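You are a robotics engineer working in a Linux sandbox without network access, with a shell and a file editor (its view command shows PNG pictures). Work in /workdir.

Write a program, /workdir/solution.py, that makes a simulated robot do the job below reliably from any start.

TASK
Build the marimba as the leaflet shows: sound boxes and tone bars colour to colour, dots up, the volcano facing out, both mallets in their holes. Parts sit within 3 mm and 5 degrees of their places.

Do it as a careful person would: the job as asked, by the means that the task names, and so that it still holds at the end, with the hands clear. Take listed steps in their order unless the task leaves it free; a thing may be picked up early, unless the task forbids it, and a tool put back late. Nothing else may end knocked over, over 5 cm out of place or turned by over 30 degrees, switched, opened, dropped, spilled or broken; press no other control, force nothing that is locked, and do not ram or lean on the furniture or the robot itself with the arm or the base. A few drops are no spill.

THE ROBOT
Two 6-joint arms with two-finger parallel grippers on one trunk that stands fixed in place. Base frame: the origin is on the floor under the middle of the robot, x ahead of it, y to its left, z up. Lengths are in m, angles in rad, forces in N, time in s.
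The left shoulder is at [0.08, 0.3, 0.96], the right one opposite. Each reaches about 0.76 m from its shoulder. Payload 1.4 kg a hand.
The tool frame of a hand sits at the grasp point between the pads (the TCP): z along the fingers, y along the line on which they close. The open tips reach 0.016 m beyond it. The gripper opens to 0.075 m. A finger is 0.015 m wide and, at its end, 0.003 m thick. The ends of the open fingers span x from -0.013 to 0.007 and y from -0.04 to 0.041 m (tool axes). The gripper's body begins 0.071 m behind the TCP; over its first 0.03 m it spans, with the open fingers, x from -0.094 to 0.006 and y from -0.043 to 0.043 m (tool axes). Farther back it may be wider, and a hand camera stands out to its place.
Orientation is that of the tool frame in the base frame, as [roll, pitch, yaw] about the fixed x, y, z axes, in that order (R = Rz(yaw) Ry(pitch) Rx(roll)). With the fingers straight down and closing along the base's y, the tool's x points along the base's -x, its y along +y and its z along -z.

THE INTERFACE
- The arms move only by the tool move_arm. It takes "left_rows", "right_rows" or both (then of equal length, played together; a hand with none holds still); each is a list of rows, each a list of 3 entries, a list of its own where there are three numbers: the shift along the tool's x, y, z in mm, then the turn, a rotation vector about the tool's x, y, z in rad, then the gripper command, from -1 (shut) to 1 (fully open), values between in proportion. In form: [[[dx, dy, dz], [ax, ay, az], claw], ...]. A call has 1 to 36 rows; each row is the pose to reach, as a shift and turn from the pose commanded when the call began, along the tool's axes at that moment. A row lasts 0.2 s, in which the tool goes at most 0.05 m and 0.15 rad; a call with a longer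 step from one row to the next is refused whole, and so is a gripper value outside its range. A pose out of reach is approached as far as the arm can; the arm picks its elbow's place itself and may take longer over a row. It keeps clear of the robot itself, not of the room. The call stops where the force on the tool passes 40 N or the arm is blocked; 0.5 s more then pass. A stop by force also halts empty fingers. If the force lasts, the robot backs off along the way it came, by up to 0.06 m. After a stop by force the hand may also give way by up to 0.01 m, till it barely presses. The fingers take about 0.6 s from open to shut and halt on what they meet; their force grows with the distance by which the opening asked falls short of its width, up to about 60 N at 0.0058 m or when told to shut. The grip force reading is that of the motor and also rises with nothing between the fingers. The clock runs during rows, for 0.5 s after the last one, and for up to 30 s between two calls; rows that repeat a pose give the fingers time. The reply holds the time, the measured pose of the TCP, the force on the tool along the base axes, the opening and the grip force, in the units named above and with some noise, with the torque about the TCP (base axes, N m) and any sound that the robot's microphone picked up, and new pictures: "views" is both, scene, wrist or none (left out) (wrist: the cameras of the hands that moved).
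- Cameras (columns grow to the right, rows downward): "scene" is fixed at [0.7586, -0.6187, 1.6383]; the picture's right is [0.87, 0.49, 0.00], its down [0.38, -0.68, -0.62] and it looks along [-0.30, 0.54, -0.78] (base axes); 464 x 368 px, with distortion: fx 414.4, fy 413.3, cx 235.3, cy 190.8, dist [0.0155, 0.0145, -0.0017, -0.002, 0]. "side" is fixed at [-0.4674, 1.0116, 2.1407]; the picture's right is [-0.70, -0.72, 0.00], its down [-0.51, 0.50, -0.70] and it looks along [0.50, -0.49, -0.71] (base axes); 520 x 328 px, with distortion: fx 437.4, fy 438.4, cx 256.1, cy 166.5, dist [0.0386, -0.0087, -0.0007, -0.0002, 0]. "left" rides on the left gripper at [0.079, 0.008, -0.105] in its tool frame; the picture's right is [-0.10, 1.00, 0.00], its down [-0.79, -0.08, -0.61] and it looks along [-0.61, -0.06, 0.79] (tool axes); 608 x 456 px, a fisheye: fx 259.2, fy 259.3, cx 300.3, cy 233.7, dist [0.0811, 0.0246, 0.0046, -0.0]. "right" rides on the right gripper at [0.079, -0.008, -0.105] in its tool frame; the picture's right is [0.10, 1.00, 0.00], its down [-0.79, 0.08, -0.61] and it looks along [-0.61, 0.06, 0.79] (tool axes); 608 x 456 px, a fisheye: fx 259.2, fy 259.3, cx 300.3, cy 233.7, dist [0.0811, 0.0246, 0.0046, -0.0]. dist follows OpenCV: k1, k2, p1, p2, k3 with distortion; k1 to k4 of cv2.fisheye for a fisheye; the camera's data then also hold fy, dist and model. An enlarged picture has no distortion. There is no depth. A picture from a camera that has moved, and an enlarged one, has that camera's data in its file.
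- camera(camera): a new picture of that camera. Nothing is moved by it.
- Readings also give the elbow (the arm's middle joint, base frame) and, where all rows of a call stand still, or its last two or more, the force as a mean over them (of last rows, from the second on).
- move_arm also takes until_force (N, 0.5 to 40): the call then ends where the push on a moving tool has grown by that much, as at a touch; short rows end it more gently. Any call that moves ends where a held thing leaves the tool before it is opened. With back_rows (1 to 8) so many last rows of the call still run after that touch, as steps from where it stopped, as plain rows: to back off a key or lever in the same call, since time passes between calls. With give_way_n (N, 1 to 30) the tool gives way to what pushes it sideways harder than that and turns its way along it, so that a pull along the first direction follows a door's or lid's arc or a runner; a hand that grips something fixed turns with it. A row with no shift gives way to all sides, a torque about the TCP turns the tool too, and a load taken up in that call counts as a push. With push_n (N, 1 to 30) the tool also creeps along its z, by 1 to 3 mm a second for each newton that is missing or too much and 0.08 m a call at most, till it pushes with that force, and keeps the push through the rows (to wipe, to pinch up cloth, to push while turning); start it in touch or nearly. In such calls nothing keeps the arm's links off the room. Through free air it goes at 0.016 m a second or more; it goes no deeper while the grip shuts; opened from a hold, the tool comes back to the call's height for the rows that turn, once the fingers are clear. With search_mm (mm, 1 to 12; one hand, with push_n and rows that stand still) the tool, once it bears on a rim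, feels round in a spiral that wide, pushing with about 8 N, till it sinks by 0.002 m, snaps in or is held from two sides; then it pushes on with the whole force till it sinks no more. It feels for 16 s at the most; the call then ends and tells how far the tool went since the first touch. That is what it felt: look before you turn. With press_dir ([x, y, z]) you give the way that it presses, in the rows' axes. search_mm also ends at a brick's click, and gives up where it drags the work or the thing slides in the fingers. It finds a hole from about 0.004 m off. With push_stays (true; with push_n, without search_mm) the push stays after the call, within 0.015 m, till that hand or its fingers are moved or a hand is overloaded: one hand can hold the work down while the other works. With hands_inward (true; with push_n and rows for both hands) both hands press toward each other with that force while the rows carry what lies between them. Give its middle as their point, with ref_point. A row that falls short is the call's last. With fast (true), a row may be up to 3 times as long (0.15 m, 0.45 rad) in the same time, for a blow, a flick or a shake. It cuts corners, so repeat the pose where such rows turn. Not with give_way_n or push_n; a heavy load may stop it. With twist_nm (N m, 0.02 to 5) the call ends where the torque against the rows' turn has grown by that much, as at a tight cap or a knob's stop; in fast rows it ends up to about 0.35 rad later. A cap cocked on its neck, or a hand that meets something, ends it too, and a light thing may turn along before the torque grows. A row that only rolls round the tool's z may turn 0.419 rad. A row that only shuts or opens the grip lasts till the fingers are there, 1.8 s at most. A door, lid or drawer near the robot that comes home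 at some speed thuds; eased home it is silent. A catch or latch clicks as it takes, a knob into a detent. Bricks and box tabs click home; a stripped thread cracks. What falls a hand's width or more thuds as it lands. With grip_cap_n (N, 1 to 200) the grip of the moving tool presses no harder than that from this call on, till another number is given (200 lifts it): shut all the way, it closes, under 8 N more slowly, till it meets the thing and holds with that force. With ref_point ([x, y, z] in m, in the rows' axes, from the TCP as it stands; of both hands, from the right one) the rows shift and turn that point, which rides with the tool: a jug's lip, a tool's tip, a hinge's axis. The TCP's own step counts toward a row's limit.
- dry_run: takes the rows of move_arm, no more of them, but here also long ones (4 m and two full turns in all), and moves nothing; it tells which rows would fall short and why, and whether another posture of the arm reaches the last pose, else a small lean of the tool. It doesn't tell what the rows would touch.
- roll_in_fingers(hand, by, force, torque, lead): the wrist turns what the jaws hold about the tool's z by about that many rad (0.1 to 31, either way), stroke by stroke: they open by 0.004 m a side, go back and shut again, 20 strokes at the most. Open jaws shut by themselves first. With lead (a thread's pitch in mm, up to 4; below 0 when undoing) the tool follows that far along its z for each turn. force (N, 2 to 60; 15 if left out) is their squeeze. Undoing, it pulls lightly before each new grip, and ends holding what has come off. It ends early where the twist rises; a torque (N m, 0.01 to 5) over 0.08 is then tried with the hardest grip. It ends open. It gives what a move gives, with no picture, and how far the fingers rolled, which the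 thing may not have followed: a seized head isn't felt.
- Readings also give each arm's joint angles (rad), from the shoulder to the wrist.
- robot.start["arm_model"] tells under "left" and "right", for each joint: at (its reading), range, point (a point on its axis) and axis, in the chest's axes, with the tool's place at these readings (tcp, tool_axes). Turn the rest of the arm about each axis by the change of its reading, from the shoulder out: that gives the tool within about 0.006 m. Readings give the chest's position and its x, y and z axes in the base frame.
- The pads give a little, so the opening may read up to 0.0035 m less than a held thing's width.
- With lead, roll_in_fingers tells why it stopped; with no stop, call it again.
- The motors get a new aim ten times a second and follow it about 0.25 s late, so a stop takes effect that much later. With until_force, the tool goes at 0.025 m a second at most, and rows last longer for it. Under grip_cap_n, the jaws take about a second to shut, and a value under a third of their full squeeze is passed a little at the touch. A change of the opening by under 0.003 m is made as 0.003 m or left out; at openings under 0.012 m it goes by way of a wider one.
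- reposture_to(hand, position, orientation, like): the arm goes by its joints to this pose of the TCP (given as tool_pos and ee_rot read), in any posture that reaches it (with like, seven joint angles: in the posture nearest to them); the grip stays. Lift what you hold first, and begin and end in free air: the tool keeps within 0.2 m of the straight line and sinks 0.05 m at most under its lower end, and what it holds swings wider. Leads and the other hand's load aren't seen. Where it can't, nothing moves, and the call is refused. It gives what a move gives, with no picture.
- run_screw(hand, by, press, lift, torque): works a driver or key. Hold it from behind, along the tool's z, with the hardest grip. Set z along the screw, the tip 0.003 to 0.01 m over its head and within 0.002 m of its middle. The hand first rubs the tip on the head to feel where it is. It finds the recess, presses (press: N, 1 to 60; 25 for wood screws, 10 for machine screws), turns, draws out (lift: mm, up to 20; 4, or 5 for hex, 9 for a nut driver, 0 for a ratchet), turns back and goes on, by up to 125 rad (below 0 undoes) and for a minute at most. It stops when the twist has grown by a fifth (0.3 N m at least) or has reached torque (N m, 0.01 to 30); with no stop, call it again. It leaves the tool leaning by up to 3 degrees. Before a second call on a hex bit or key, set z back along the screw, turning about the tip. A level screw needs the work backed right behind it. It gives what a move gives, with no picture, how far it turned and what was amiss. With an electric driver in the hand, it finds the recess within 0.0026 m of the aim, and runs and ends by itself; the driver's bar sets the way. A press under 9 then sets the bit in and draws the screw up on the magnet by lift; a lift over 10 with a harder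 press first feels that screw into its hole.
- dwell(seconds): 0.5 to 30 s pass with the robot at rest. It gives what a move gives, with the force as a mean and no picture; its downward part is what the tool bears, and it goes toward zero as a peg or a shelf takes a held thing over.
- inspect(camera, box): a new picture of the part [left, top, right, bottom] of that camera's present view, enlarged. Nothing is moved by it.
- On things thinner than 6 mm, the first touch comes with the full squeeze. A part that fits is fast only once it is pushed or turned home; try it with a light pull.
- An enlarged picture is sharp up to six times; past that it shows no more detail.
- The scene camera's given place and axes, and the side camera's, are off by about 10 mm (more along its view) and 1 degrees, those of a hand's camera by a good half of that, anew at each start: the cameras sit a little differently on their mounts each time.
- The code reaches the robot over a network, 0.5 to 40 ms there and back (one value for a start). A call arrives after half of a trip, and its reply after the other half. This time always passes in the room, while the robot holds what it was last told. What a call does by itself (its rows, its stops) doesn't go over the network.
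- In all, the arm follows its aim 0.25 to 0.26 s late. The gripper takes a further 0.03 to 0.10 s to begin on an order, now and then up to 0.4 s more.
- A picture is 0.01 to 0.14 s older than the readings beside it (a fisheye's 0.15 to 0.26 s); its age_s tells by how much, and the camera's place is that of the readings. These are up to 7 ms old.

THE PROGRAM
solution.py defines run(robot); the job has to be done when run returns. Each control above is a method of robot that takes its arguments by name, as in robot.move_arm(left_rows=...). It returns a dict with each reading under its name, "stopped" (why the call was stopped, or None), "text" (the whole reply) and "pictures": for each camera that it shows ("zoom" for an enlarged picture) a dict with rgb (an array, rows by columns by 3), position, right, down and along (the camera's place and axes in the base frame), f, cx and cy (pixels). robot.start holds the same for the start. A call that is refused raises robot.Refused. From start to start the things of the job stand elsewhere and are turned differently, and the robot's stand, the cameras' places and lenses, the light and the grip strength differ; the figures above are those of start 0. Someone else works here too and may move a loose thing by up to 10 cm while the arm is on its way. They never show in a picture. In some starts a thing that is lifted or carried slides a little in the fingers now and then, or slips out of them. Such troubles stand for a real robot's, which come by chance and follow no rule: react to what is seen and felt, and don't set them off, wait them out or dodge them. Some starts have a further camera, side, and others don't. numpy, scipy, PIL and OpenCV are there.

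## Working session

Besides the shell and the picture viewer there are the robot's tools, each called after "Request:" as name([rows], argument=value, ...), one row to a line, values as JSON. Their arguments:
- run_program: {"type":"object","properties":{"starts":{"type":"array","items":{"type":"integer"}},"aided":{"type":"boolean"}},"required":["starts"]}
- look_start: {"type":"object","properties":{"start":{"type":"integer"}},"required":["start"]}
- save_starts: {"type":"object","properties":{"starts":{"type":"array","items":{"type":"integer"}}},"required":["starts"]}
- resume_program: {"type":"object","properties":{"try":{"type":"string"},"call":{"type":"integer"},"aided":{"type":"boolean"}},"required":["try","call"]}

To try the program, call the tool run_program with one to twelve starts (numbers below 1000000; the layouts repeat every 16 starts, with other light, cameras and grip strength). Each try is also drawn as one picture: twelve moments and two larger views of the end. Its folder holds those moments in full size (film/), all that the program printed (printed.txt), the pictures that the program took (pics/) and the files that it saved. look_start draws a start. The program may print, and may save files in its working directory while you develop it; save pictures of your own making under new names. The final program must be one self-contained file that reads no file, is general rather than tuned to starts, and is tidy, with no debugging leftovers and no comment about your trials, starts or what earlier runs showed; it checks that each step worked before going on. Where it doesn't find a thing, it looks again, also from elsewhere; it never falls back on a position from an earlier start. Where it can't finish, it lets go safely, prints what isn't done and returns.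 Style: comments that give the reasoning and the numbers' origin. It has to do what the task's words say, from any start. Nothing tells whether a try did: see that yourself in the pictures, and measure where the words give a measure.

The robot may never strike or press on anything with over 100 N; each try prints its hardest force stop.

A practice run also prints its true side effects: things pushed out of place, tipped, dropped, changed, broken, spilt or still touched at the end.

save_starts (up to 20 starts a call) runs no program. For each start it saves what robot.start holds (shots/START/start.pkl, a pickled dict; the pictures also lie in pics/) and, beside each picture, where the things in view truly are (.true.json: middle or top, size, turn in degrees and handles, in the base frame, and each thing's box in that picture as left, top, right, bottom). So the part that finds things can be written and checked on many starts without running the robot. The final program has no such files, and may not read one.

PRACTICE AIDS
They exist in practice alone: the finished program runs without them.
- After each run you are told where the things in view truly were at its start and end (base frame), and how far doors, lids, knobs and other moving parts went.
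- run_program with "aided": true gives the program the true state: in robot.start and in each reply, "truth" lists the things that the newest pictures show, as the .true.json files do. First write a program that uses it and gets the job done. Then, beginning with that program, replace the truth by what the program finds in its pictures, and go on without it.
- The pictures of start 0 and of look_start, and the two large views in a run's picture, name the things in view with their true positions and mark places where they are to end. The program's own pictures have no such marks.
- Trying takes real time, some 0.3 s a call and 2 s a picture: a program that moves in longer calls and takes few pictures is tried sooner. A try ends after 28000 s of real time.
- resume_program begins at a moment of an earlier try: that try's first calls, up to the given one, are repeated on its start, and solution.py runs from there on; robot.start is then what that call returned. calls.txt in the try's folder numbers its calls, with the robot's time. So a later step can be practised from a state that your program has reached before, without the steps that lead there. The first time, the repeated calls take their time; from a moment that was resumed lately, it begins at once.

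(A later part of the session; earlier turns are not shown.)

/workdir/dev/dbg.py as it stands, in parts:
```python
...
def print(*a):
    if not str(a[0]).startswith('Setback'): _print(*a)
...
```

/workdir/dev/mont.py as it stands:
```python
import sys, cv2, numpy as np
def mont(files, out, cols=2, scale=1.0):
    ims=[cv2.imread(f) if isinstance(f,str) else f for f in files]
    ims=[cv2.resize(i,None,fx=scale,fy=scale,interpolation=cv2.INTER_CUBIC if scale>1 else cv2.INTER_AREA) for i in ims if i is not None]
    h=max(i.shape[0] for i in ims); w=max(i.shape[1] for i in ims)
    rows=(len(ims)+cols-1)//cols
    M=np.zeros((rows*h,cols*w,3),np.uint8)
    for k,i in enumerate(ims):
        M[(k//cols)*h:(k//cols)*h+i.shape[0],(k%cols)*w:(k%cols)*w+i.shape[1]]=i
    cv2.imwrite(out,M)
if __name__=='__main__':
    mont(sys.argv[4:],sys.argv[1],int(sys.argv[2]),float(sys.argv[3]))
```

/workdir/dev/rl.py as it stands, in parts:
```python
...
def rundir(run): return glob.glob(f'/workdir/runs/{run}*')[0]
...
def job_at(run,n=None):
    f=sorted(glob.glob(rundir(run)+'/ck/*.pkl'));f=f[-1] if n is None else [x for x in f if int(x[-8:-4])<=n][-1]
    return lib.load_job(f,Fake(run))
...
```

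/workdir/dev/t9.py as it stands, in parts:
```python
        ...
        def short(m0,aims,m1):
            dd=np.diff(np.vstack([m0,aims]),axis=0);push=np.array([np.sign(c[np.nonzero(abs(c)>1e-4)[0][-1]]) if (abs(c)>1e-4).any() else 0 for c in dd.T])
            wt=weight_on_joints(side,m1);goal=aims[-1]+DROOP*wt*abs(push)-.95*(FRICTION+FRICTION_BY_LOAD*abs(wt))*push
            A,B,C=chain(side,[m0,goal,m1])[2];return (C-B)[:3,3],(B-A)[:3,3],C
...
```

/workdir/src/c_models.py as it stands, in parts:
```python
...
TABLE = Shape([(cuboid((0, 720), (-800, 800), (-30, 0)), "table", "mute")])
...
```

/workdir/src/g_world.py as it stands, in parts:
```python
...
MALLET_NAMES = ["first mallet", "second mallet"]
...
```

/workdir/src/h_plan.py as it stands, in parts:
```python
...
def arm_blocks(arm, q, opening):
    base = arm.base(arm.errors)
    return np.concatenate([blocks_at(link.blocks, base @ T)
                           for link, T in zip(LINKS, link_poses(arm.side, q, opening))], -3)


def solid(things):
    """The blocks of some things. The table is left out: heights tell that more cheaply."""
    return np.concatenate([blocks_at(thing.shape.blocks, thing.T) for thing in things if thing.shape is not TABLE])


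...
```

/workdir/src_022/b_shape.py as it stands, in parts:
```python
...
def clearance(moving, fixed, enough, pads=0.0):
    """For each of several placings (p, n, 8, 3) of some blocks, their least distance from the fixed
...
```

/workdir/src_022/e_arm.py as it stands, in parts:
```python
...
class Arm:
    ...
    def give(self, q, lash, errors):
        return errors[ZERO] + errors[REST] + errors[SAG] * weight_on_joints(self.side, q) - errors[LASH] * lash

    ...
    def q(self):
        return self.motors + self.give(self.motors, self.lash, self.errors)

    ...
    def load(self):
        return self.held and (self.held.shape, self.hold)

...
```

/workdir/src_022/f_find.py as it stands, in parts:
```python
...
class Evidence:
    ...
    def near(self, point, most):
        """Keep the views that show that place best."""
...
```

View /workdir/v/m.png

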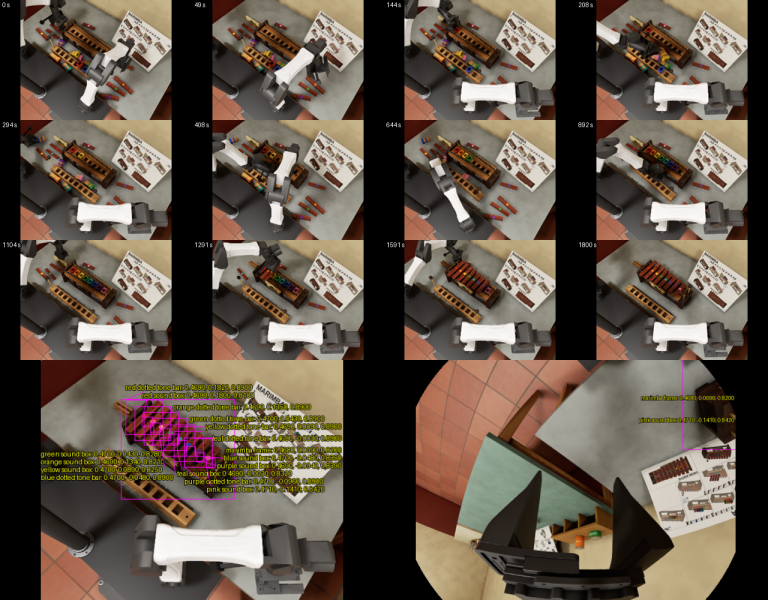

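```bash
cd /workdir; cat > dev/ends.py <<'E'
"the last film frame of some runs, cropped round the marimba"
import cv2,glob,sys,numpy as np
ims=[]
for d in sys.argv[1:]:
    fs=sorted(glob.glob(d+'/film/*.png'));im=cv2.imread(fs[-1]);hsv=cv2.cvtColor(im,cv2.COLOR_BGR2HSV).astype(int)
    m=((hsv[...,0]<9)|(hsv[...,0]>175))&(hsv[...,1]>160)&(hsv[...,2]>90)
    s=cv2.GaussianBlur(m.astype(np.float32),(0,0),22)*cv2.GaussianBlur(np.abs(cv2.Laplacian(im[...,2].astype(np.float32),-1)),(0,0),22);y,x=np.unravel_index(s.argmax(),s.shape)
    c=cv2.resize(cv2.getRectSubPix(im,(200,190),(float(x)+8,float(y)+18)),None,fx=2,fy=2,interpolation=cv2.INTER_CUBIC);cv2.putText(c,d.split('start')[1],(4,20),0,.7,(0,255,255),2);ims.append(c)
while len(ims)%4: ims.append(0*ims[0])
cv2.imwrite('/workdir/v/m.png',np.vstack([np.hstack(ims[k:k+4]) for k in range(0,len(ims),4)]))
E
python dev/ends.py runs/023_*; grep -h final runs/023_start94/log.txt | cut -c1-80
```

```text
[1085 t1787 r3140] final green bar 0.52 0.57 True
[1085 t1787 r3141] final pink bar 0.71 0.69 True
[1085 t1787 r3141] final yellow bar 0.51 0.53 True
[1085 t1787 r3141] final panel 0.87 0.9 True
[1085 t1787 r3141] final teal bar 0.59 0.62 True
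[1085 t1787 r3141] final first mallet 0.7 0.89 True
[1085 t1787 r3141] final second mallet 0.84 0.88 True
[1085 t1787 r3142] final blue bar 0.53 0.56 True
[1085 t1787 r3142] final orange bar 0.49 0.5 True
[1085 t1787 r3142] final red bar 0.5 0.52 True
[1085 t1787 r3142] final purple bar 0.58 0.58 True
```

View /workdir/v/m.png

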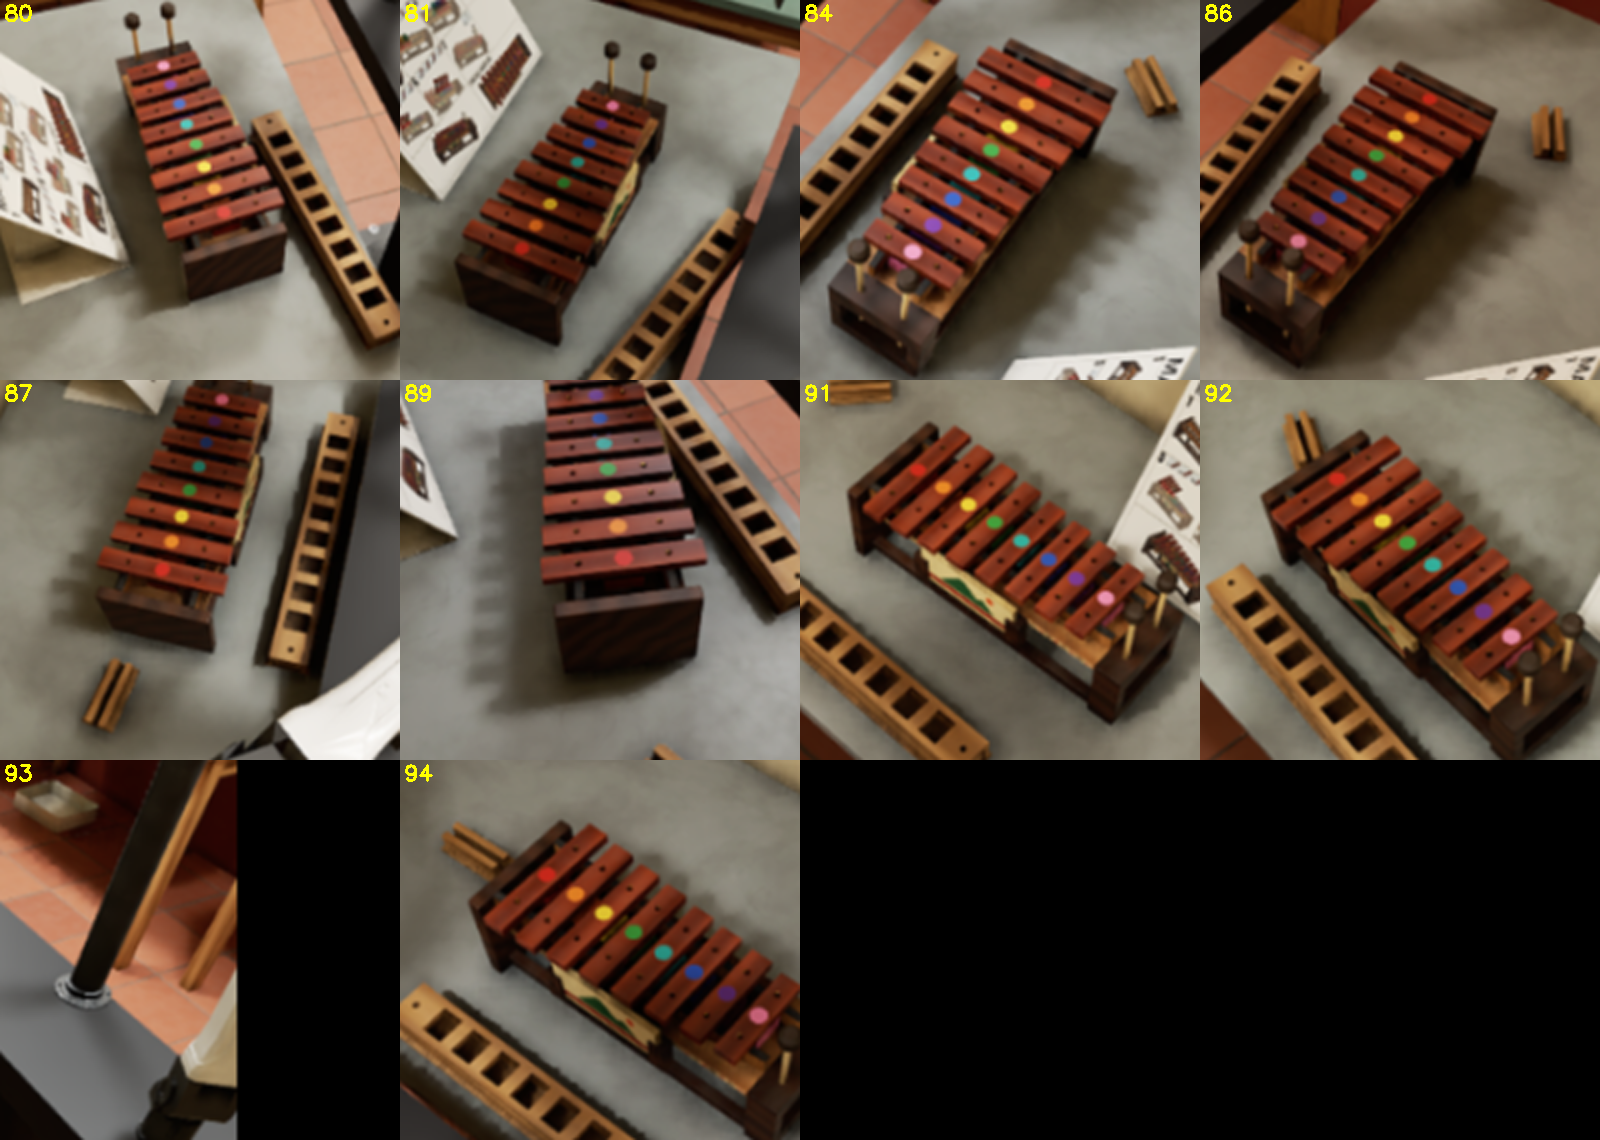

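```bash
cd /workdir; python dev/mont.py v/m.png 3 1 $(for s in 87 89 94; do ls runs/023_start$s/film/11*; done); awk -F'[][ ]' '$2>=392 && $2<=424' runs/023_start86/log.txt | cut -c1-420; echo; awk -F'[][ ]' '($2>=100 && $2<=110)||($2>=492 && $2<=499)' runs/023_start86/log.txt | cut -c1-200
```

```text
[393 t597 r1177] look r 3 eye [ 0.2  0.4  0.3  2.1 -2.2  1.5] frame 0.90/641 0.1; rack 0.78/491 0.4; redB 0.42/28; secondM 0.88/145 0.1 
[396 t601 r1182] lined miss 0.2 moved 0.7
[398 t604 r1186] crept [ 0.9 -0.  -0.2]
[401 t604 r1190] look r 3 eye [ 0.2  0.   0.1  0.3 -1.4  0.7] frame 0.86/519 0.1; rack 0.82/496 0.2; redB 0.29/33; secondM 0.87/84 0.2 
[401 t604 r1190] lowered [ 0.7 -0.6 -0.5] zmax -0.5
[406 t608 r1197] look r 3 eye [-0.  -0.2 -0.1 -1.2  0.6  1. ] frame 0.87/525 0.1; rack 0.82/492 0.1; secondM 0.86/121 0.9 
[406 t608 r1198] DO | tealB R5.7h
[408 t616 r1205] afresh right False
[409 t617 r1207] SETBACK the right arm was stopped: stopped in row 28 (right hand): the force on the tool passed its limit at 40 N (the readings are from after the stop); the commanded pose is now the measured one
[409 t617 r1207] DO | tealB R7.2h
[411 t620 r1210] afresh right False
[413 t622 r1213] doubt frame 0.45/290 colour 2.27
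[413 t622 r1213] look r 1 eye [-1.3  0.  -0.7  0.6  4.4  2.7] frame 0.45/290 0.9; greenB 0.38/68; tealB 0.90/292 1.9; stand 0.46/31 0.2 
[413 t622 r1213] SETBACK from close by the teal box lies otherwise
[413 t622 r1214] DO | tealB R8.4h
[415 t624 r1217] doubt frame 0.40/222 colour 2.09
[415 t624 r1217] look r 1 eye [-0.9  0.2 -0.8 -0.5  2.6  2.6] frame 0.40/222 0.8; greenB 0.38/62; tealB 0.92/279 0.9 
[415 t624 r1217] SETBACK from close by the teal box lies otherwise
[415 t624 r1218] DO | tealB R9.5hh
[417 t628 r1221] afresh right False
[418 t630 r1223] SETBACK the right arm was stopped: stopped in row 11 (right hand): the arm was blocked (upper arm on something outside); the commanded pose is now the measured one
[418 t630 r1224] DO | tealB R9.1hh
[420 t634 r1227] afresh right False
[422 t638 r1230] SETBACK the right arm has met something
[422 t638 r1237] search teal box 4 185 7.7 0.208 0.038
[422 t638 r1237] options [(7.7)]
[422 t638 r1237] DO | drag tealB R(-0,-106)

[100 t158 r435] closed 29.0/30.0
[101 t160 r437] crept [2.2 1.5 2.7]
[102 t161 r439] crept [1.8 1.3 3.2]
[103 t161 r441] look l 1 eye [-0.3 -0.3  0.3 -1.4  0.9 -0.2] frame 0.76/273 0.1; redB 0.39/43; orangeB 0.83/154 0.3 
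[103 t161 r442] DO p0.4
[105 t168 r450] afresh left False
[107 t171 r453] SETBACK the left arm has met something
[108 t172 r455] DO p1.9
[110 t174 r457] afresh left False
[493 t749 r1400] look l 1 eye [ 0.3 -0.1  0.1 -0.3 -0.6  1.6] frame 0.79/439 0.0; orangeB 0.44/30; tealB 0.82/200 1.1 
[493 t749 r1400] DO p0.5
[495 t756 r1411] afresh left False
[497 t760 r1414] SETBACK the left arm has met something
[498 t761 r1416] DO p2.0
```

View /workdir/v/m.png

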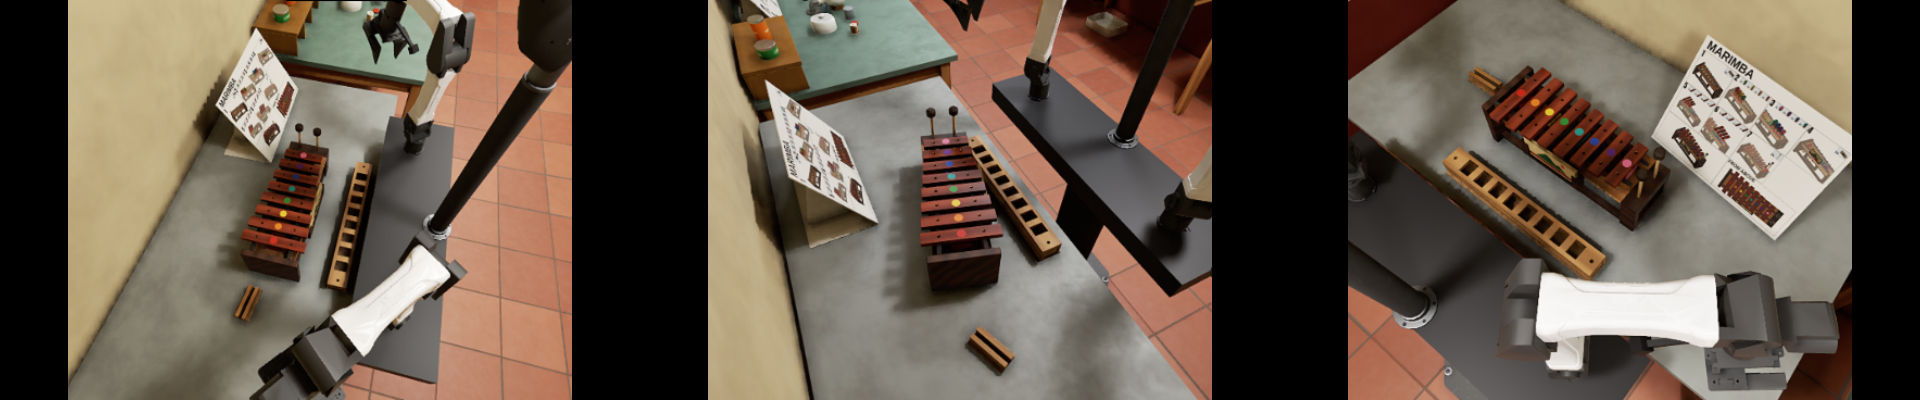

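```bash
cd /workdir; awk -F'[][ ]' '$2>=786 && $2<=885' runs/023_start84/log.txt | cut -c1-210; cat dev/rp.py
```

```text
[787 t1252 r2133] doubt panel 0.51/78 colour 1.58
[787 t1252 r2133] look l 1 eye [-0.  -0.1  0.  -0.5 -0.   0.4] frame 0.73/104 0.1; panel 0.51/78 0.7 
[787 t1252 r2133] votes [0.15, 0.04, -0.0, 0.0]
[791 t1258 r2137] reached panel miss 1.5 room 5.0 open 20 off(tool) [-1.  -1.1  0.5] q [-0.43, 1.08, 0.98, 0.6, 1.08, -0.94]
[792 t1259 r2138] closed 7.0/8.0
[793 t1261 r2140] crept [ 7.3 -3.   3.9]
[794 t1261 r2142] look l 1 eye [-0.1 -0.2 -0.4  0.1  0.9 -0.4] frame 0.71/102 0.1; panel 0.80/27 1.5 
[794 t1261 r2142] votes [0.15, 0.04, -0.0, 0.0]
[794 t1261 r2143] DO H
[796 t1269 r2155] look l 1 eye [ 0.4  0.2  0.4  0.4 -1.4  1.9] frame 0.65/255 0.1; blueB 0.35/85; pinkB 0.10/30; panel 0.83/26 0.1 
[796 t1269 r2155] votes [0.15, 0.04, -0.0, 0.0]
[799 t1279 r2173] doubt panel 0.52/129 colour 1.08
[799 t1279 r2173] look r 1 eye [-0.4  0.2 -0.4 -0.9  2.4  1.4] frame 0.81/395 0.2; panel 0.52/129 1.0 
[799 t1279 r2173] votes [0.15, 0.04, 0.0, 0.0]
[803 t1285 r2182] reached panel miss 2.0 room 5.0 open 20 off(tool) [ 0.9 -0.  -1.5] q [0.59, 0.28, 1.48, 1.16, 1.3, -1.69]
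[804 t1287 r2184] closed 0.0/8.0
[806 t1290 r2188] SETBACK the jaws don't hold the panel as planned
[809 t1291 r2193] in hand panel [np.float64(0.54), np.float64(0.22), np.float64(0.21), np.float64(0.13), np.float64(0.14)]
[809 t1291 r2193] DO H
[813 t1303 r2211] look l 1 eye [-0.3 -0.3 -0.1 -0.5  1.4 -1.5] frame 0.55/305 0.3; blueB 0.40/82; pinkB 0.15/30; panel 0.83/26 0.1 
[813 t1303 r2211] votes [0.15, 0.04, -0.0, 0.0]
[816 t1313 r2226] doubt panel 0.51/110 colour 0.94
[816 t1313 r2226] look r 1 eye [ 0.1  0.1  0.   0.2 -0.7  0.1] frame 0.85/396 0.2; panel 0.51/110 1.9 
[816 t1313 r2226] votes [0.15, 0.04, 0.0, 0.0]
[816 t1313 r2226] SETBACK from close by the panel lies otherwise
[817 t1314 r2228] DO H
[821 t1325 r2245] look l 1 eye [-0.2 -0.2 -0.  -0.3  0.7 -0.9] frame 0.56/295 0.3; blueB 0.37/84; pinkB 0.16/31; panel 0.84/26 0.0 
[821 t1325 r2245] votes [0.15, 0.04, -0.0, 0.0]
[824 t1335 r2263] doubt panel 0.53/111 colour 1.24
[824 t1335 r2263] look r 1 eye [ 0.   0.1 -0.  -0.  -0.1  0.6] frame 0.85/394 0.2; panel 0.53/111 2.4 
[824 t1335 r2263] votes [0.15, 0.04, 0.0, 0.0]
[824 t1335 r2263] SETBACK from close by the panel lies otherwise
[825 t1336 r2266] DO H
[829 t1347 r2283] look l 1 eye [-0.2  0.  -0.1  0.2  0.7 -0.3] frame 0.55/298 0.1; blueB 0.36/84; pinkB 0.13/30; panel 0.83/27 0.1 
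[829 t1347 r2283] votes [0.15, 0.04, -0.0, 0.0]
[832 t1357 r2298] doubt rack 0.54/227 colour 3.65
[832 t1357 r2298] doubt panel 0.53/107 colour 1.25
[832 t1357 r2298] look r 1 eye [-0.1  0.1 -0.2 -0.   0.6  0.6] frame 0.84/398 0.1; panel 0.53/107 1.6 
[832 t1357 r2298] votes [0.15, 0.04, 0.0, 0.0]
[832 t1357 r2298] SETBACK from close by the panel lies otherwise
[833 t1359 r2300] DO H
[837 t1370 r2317] doubt frame 0.54/294 colour 2.51
[837 t1370 r2317] look l 1 eye [ 0.2 -0.   0.2 -0.7 -0.4  0.5] frame 0.54/294 0.1; blueB 0.35/87; pinkB 0.15/30; panel 0.84/26 0.1 
[837 t1370 r2317] votes [0.15, 0.04, -0.0, 0.0]
[840 t1380 r2334] doubt rack 0.50/225 colour 3.58
[840 t1380 r2334] doubt panel 0.54/118 colour 1.22
[840 t1380 r2334] look r 1 eye [-0.  -0.1 -0.2 -0.9  0.5 -0.1] frame 0.85/394 0.1; rack 0.50/225 0.3; panel 0.54/118 2.5 
[840 t1380 r2334] votes [0.15, 0.04, 0.0, 0.0]
[840 t1380 r2334] SETBACK from close by the panel lies otherwise
[841 t1381 r2338] DO H
[845 t1392 r2356] doubt frame 0.52/290 colour 2.27
[845 t1392 r2356] look l 1 eye [-0.1 -0.  -0.2  0.3  0.6 -0.4] frame 0.52/290 0.2; blueB 0.33/87; pinkB 0.10/31; panel 0.84/28 0.1 
[845 t1392 r2356] votes [0.15, 0.04, 0.0, 0.0]
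[848 t1402 r2380] doubt rack 0.54/243 colour 3.77
[848 t1402 r2380] doubt panel 0.54/115 colour 0.47
[848 t1402 r2380] look r 1 eye [-0.1  0.2 -0.   1.1  0.3  0.3] frame 0.85/396 0.1; panel 0.54/115 1.8 
[848 t1402 r2380] votes [0.15, 0.04, 0.0, 0.0]
[848 t1402 r2380] SETBACK from close by the panel lies otherwise
[849 t1403 r2384] DO H
[853 t1414 r2408] doubt frame 0.51/288 colour 2.33
[853 t1414 r2408] look l 1 eye [-0.3  0.2 -0.5  1.9  1.7 -0.3] frame 0.51/288 0.1; blueB 0.36/87; pinkB 0.09/31; panel 0.85/27 0.0 
[853 t1414 r2408] votes [0.15, 0.04, 0.0, 0.0]
[856 t1424 r2431] doubt rack 0.51/223 colour 3.61
[856 t1424 r2431] doubt panel 0.51/114 colour 1.18
[856 t1424 r2431] look r 1 eye [ 0.1 -0.1  0.1  0.1 -0.4 -0.4] frame 0.84/397 0.2; panel 0.51/114 2.1 
[856 t1424 r2431] votes [0.15, 0.04, 0.0, 0.0]
[856 t1424 r2431] SETBACK from close by the panel lies otherwise
[857 t1426 r2434] DO H
[861 t1436 r2454] look l 1 eye [-0.1 -0.2 -0.  -0.1  0.3 -0.9] frame 0.56/288 0.4; blueB 0.36/87; pinkB 0.08/31; panel 0.85/27 0.0 
[861 t1436 r2454] votes [0.15, 0.04, 0.0, 0.0]
[864 t1446 r2475] doubt rack 0.55/234 colour 3.54
[864 t1446 r2475] doubt panel 0.50/109 colour 1.26
[864 t1446 r2475] look r 1 eye [ 0.   0.1 -0.1 -0.2  0.3  0.7] frame 0.84/400 0.2; panel 0.50/109 2.0 
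[864 t1446 r2475] votes [0.15, 0.04, 0.0, 0.0]
[866 t1449 r2481] doubt panel 0.52/116 colour 0.83
[866 t1449 r2481] look r 1 eye [-0.   0.3 -0.3 -0.4  0.8  1.3] frame 0.83/378 0.2; panel 0.52/116 1.1 
[866 t1449 r2481] votes [0.15, 0.04, 0.0, 0.0]
[870 t1455 r2492] reached panel miss 0.9 room 5.0 open 20 off(tool) [-0.5  0.8 -0.2] q [0.52, 0.41, 1.22, 1.38, 1.47, -1.69]
[871 t1456 r2493] closed 0.0/8.0
[873 t1459 r2496] SETBACK the jaws don't hold the panel as planned
[876 t1460 r2501] in hand panel [np.float64(0.58), np.float64(0.26), np.float64(0.6), np.float64(0.08), np.float64(0.1)]
[876 t1460 r2501] DO p1.5
[880 t1476 r2521] look l 1 eye [-0.2  0.1 -0.   1.4  0.7  0.4] frame 0.81/336 0.1; blueB 0.50/38; panel 0.82/34 1.5 
[880 t1476 r2522] votes [0.15, 0.03, -0.0, 0.0]
[884 t1478 r2532] look l 3 eye [ 0.2 -0.4  0.2 -0.7 -2.2 -1. ] frame 0.79/1118 0.2; panel 0.78/372 2.3 
[884 t1478 r2533] votes [0.44, -0.23, -0.27, 0.03]
"replay moves: RUN:a:b ..."
from rl import *
for arg in sys.argv[1:]:
    run,a,b=arg.split(':');a,b=int(a),int(b);job=job_at(run,b+4);w=job.world;M=pickle.load(open(rundir(run)+'/moves.pkl','rb'))
    n=max(k for k in looks_of(run) if k<=b);T=pickle.load(open(rundir(run)+f'/looks/{n:04d}.pkl','rb'))[0]
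    for k,t in T.items():
        if k in w.things: w[k].T=t
    print('==',arg)
    for n,side,m0,a0,aims,m1,held,fn in M:
        if a<=n<=b:
            arm=w.arms['right' if side==1 else 'left'];q=m1+arm.give(m1,np.zeros(6),arm.errors);tool=arm.tool_at(q);op=float(os.environ.get('OP',45))*MM
            B=arm_blocks(arm,q[None],op)[0];near=[]
            for t in w.scene:
                if t.shape is TABLE: continue
                d=clearance(B[:,None],solid([t]),.008)
                if d.min()<.005: near.append(f'{lib.short(t.name)}#{d.argmin()}:{d.min()*1000:.1f}')
            print(n,fn,len(aims),'tcp',tool[:3,3]*1000,'aim-read',np.round((aims[-1]-m1)*1000).astype(int),'low %.1f'%((B[...,2].min()-TABLE_TOP)*1000),*near)
    print('tool z',tool[:3,2],'y',tool[:3,1])
```

```bash
cd /workdir/dev; export OMP_NUM_THREADS=1; OP=48 python rp.py 023_start86:406:422 023_start86:103:108 023_start86:493:498 2>&1 | cut -c1-220; python rl.py 023_start86 413 415 H400; cp ../v/s.png ../v/a.png; python rl.py 023_start84 796 799 866 H400; cd ..; python dev/mont.py v/m.png 1 1 v/a.png v/s.png
```

```text
== 023_start86:406:422
408 follow 28 tcp [ 654.75 -186.92  822.71] aim-read [  9  43 -45 -21 -15  33] low 68.6 frame#7:0.5
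409 follow 4 tcp [ 665.44 -200.02  871.07] aim-read [ -6 -39  39  -7  16 -11] low 116.7
410 follow 4 tcp [ 657.86 -185.14  813.8 ] aim-read [  7  10 -16 -10 -15  17] low 59.5 frame#7:-0.4
412 follow 6 tcp [ 662.36 -186.    841.51] aim-read [  1 -26 -23   8   0  15] low 88.1
414 follow 4 tcp [ 667.4  -195.89  826.3 ] aim-read [ -7  41 -38  37 -19 -13] low 73.0
417 follow 8 tcp [ 688.62 -189.49  839.81] aim-read [ -7  81  72   0 -21 124] low 82.7
418 follow 4 tcp [ 715.58 -184.71  911.3 ] aim-read [  7  36 -58  35  13 -13] low 147.7
419 follow 5 tcp [ 669.74 -201.94  843.33] aim-read [ -7  35  -9  35 -14  15] low 89.7
421 follow 5 tcp [ 656.56 -200.89  818.14] aim-read [ 0  5  7 11  2  0] low 63.7 frame#7:0.4
422 follow 8 tcp [ 674.93 -197.36  849.31] aim-read [  9 -39   6 -32  19 -14] low 93.8
tool z [ 0.32  0.7  -0.64] y [-0.94  0.34 -0.09]
== 023_start86:103:108
104 follow 22 tcp [510.4   83.85 975.04] aim-read [ -2   7  11 -23 -14  -8] low 220.7
106 follow 5 tcp [ 513.02   75.74 1002.84] aim-read [  6 -33  34  -6   0   9] low 248.1
107 follow 4 tcp [ 483.63   59.41 1041.46] aim-read [  0 -36   3  11  13  16] low 282.6
108 grip 2 tcp [ 484.57   58.51 1049.53] aim-read [ 0  5 21 -1  0  0] low 283.2
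tool z [ 0.44 -0.06 -0.89] y [ 0.01  1.   -0.06]
== 023_start86:493:498
494 follow 27 tcp [515.84 -56.91 945.58] aim-read [  7  25 -27  -4  21 -11] low 191.3 tealB#1:-17.0
496 follow 5 tcp [518.99 -57.46 976.54] aim-read [ 1  5 32 -9 16 11] low 222.4
497 follow 4 tcp [523.24 -63.25 978.71] aim-read [ -4 -31 -35  13 -17  14] low 218.2
498 grip 2 tcp [520.42 -62.74 970.46] aim-read [ -2  -1 -23   3   0  -3] low 210.2
tool z [ 0.56 -0.15 -0.81] y [-0.1   0.96 -0.24]
```

View /workdir/v/m.png

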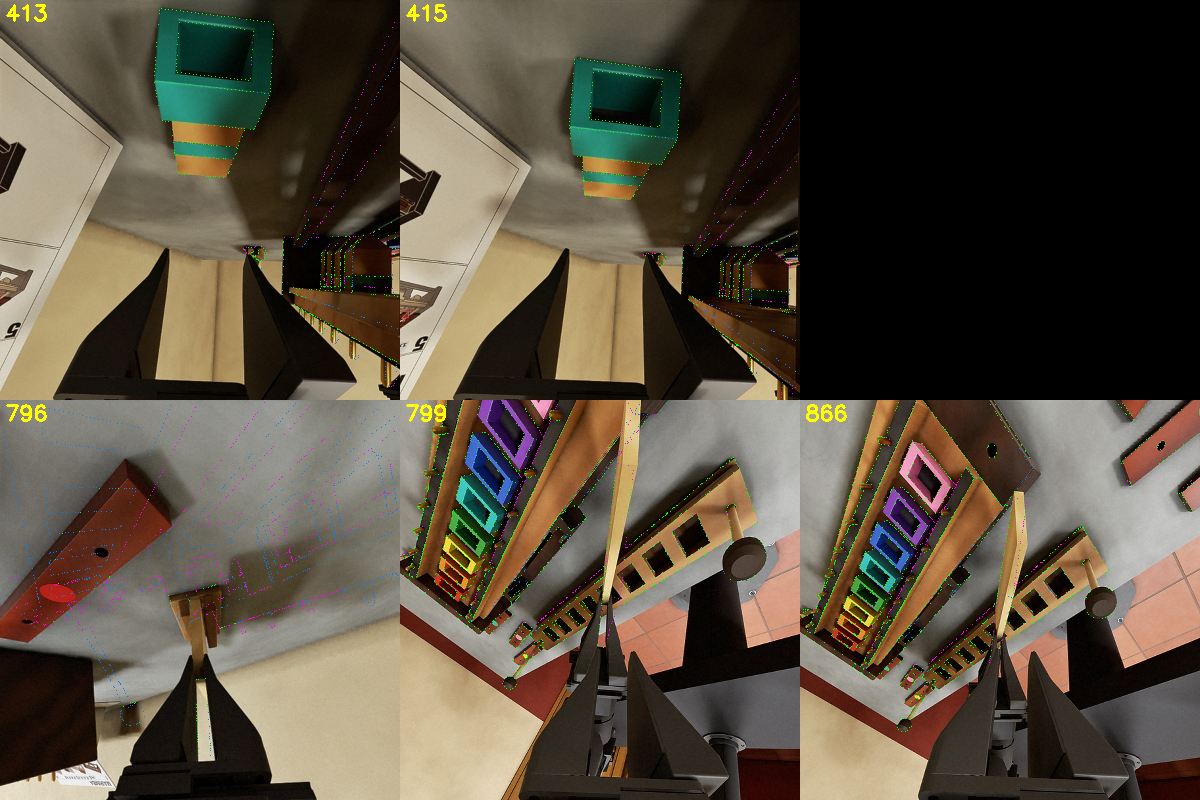

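```bash
cd /workdir/dev; export OMP_NUM_THREADS=1; cat > q5.py <<'E'
from rl import *
for arg in sys.argv[1:]:
    run,a,b=arg.split(':');a,b=int(a),int(b);job=job_at(run,a+1);w=job.world;M=pickle.load(open(rundir(run)+'/moves.pkl','rb'))
    print(arg,[(n,(w[n].T[:3,3]*1000).round()) for n in MALLET_NAMES])
    for n,side,m0,a0,aims,m1,held,fn in M:
        if a<=n<=b:
            arm=w.arms['right' if side==1 else 'left'];q=m1+arm.give(m1,np.zeros(6),arm.errors);B=arm_blocks(arm,q[None],.048)[0];near=[]
            for t in w.scene:
                if t.shape is TABLE or t is arm.held: continue
                d=clearance(B[14:,None],solid([t]),.06)
                if d.min()<.05: near.append(f'{lib.short(t.name)}#{14+d.argmin()}:{d.min()*1000:.0f}')
            print(n,fn,'q',q.round(2),'aim-read',np.round((aims[-1]-m1)*1000).astype(int),*near)
E
python q5.py 023_start86:406:422 023_start86:103:108 023_start86:493:498 | cut -c1-220; sed -n '/^def link_shapes\|^LINKS\|^TRUNK/,/^$/p' ../src/c_models.py; sed -n '/^def link_poses/,/^$/p' ../src/e_arm.py; grep -n "^ *41[78]\|^ *40[789]" ../runs/023_start86/calls.txt | cut -c1-200
```

```text
023_start86:406:422 [('first mallet', array([327., 177., 748.])), ('second mallet', array([ 325., -266.,  748.]))]
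408 follow q [ 0.05  1.26  0.59  0.89  0.82 -0.95] aim-read [  9  43 -45 -21 -15  33]
409 follow q [ 0.03  1.23  0.46  0.99  0.83 -0.98] aim-read [ -6 -39  39  -7  16 -11]
410 follow q [ 0.06  1.29  0.56  0.87  0.82 -0.93] aim-read [  7  10 -16 -10 -15  17] secondM#19:45
412 follow q [ 0.05  1.26  0.53  0.91  0.82 -0.93] aim-read [  1 -26 -23   8   0  15]
414 follow q [ 0.04  1.3   0.51  0.89  0.82 -0.96] aim-read [ -7  41 -38  37 -19 -13] secondM#19:44
417 follow q [ 0.05  1.32  0.44  0.85  0.82 -1.05] aim-read [ -7  81  72   0 -21 124] secondM#19:40
418 follow q [ 0.06  1.18  0.52  0.73  0.83 -1.2 ] aim-read [  7  36 -58  35  13 -13]
419 follow q [ 0.02  1.29  0.47  0.93  0.81 -0.97] aim-read [ -7  35  -9  35 -14  15] secondM#19:46
421 follow q [ 0.03  1.32  0.49  0.96  0.8  -0.97] aim-read [ 0  5  7 11  2  0] secondM#19:40
422 follow q [ 0.03  1.26  0.5   0.9   0.81 -1.03] aim-read [  9 -39   6 -32  19 -14]
023_start86:103:108 [('first mallet', array([326., 177., 747.])), ('second mallet', array([ 327., -268.,  748.]))]
104 follow q [0.46 0.89 0.54 1.42 1.72 0.44] aim-read [ -2   7  11 -23 -14  -8]
106 follow q [0.47 0.87 0.48 1.43 1.72 0.45] aim-read [  6 -33  34  -6   0   9]
107 follow q [0.53 0.78 0.48 1.49 1.74 0.5 ] aim-read [  0 -36   3  11  13  16]
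108 grip q [0.53 0.77 0.46 1.49 1.74 0.5 ] aim-read [ 0  5 21 -1  0  0]
023_start86:493:498 [('first mallet', array([327., 178., 748.])), ('second mallet', array([ 325., -266.,  748.]))]
494 follow q [0.75 0.94 0.66 1.02 2.01 0.62] aim-read [  7  25 -27  -4  21 -11]
496 follow q [0.75 0.93 0.56 1.07 2.02 0.63] aim-read [ 1  5 32 -9 16 11]
497 follow q [0.68 0.92 0.57 1.07 1.8  0.79] aim-read [ -4 -31 -35  13 -17  14]
498 grip q [0.68 0.92 0.59 1.07 1.8  0.8 ] aim-read [ -2  -1 -23   3   0  -3]
TRUNK = link_shape(((-81, 162), (-433, 433), (805, 858)), ((-80, -20), (-30, 30), (858, 1500)),
                   ((12, 123), (247, 353), (858, 995)), ((12, 123), (-353, -247), (858, 995)))
def link_poses(side, q, opening):
    points, _, tool = chain(side, q)
    pan, pitches = rz(side * q[..., 0]), np.cumsum(q[..., 1:4], -1)
    return [*hand_poses(tool, opening),
            pose(pan @ ry(pitches[..., 2] - np.pi), points[..., 4, :]),
            pose(pan @ ry(pitches[..., 1]), points[..., 2, :]), pose(pan @ ry(pitches[..., 0]), points[..., 1, :])]

407:407 614.9 s move_arm
408:408 615.6 s reposture_to
409:409 617.3 s move_arm
417:417 628.5 s reposture_to
418:418 630.4 s move_arm
```

```bash
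cd /workdir; cat dev/build.py; wc -l src/*
```

```text
import sys,glob,os
# usage: build.py LETTERS [extra files]
parts=[open(f).read().rstrip() for f in sorted(glob.glob('/workdir/src/*.py')) if sys.argv[1]=='all' or os.path.basename(f)[0] in sys.argv[1]]
parts+=[open(f).read().rstrip() for f in sys.argv[2:]]
open('/workdir/solution.py','w').write('\n\n\n'.join(parts)+'\n')
   115 src/a_geom.py
   214 src/b_shape.py
   148 src/c_models.py
   306 src/d_fit.py
   362 src/e_arm.py
   216 src/f_find.py
   618 src/g_world.py
   336 src/h_plan.py
   320 src/i_hands.py
   325 src/j_nudge.py
   334 src/k_task.py
  3294 total
```

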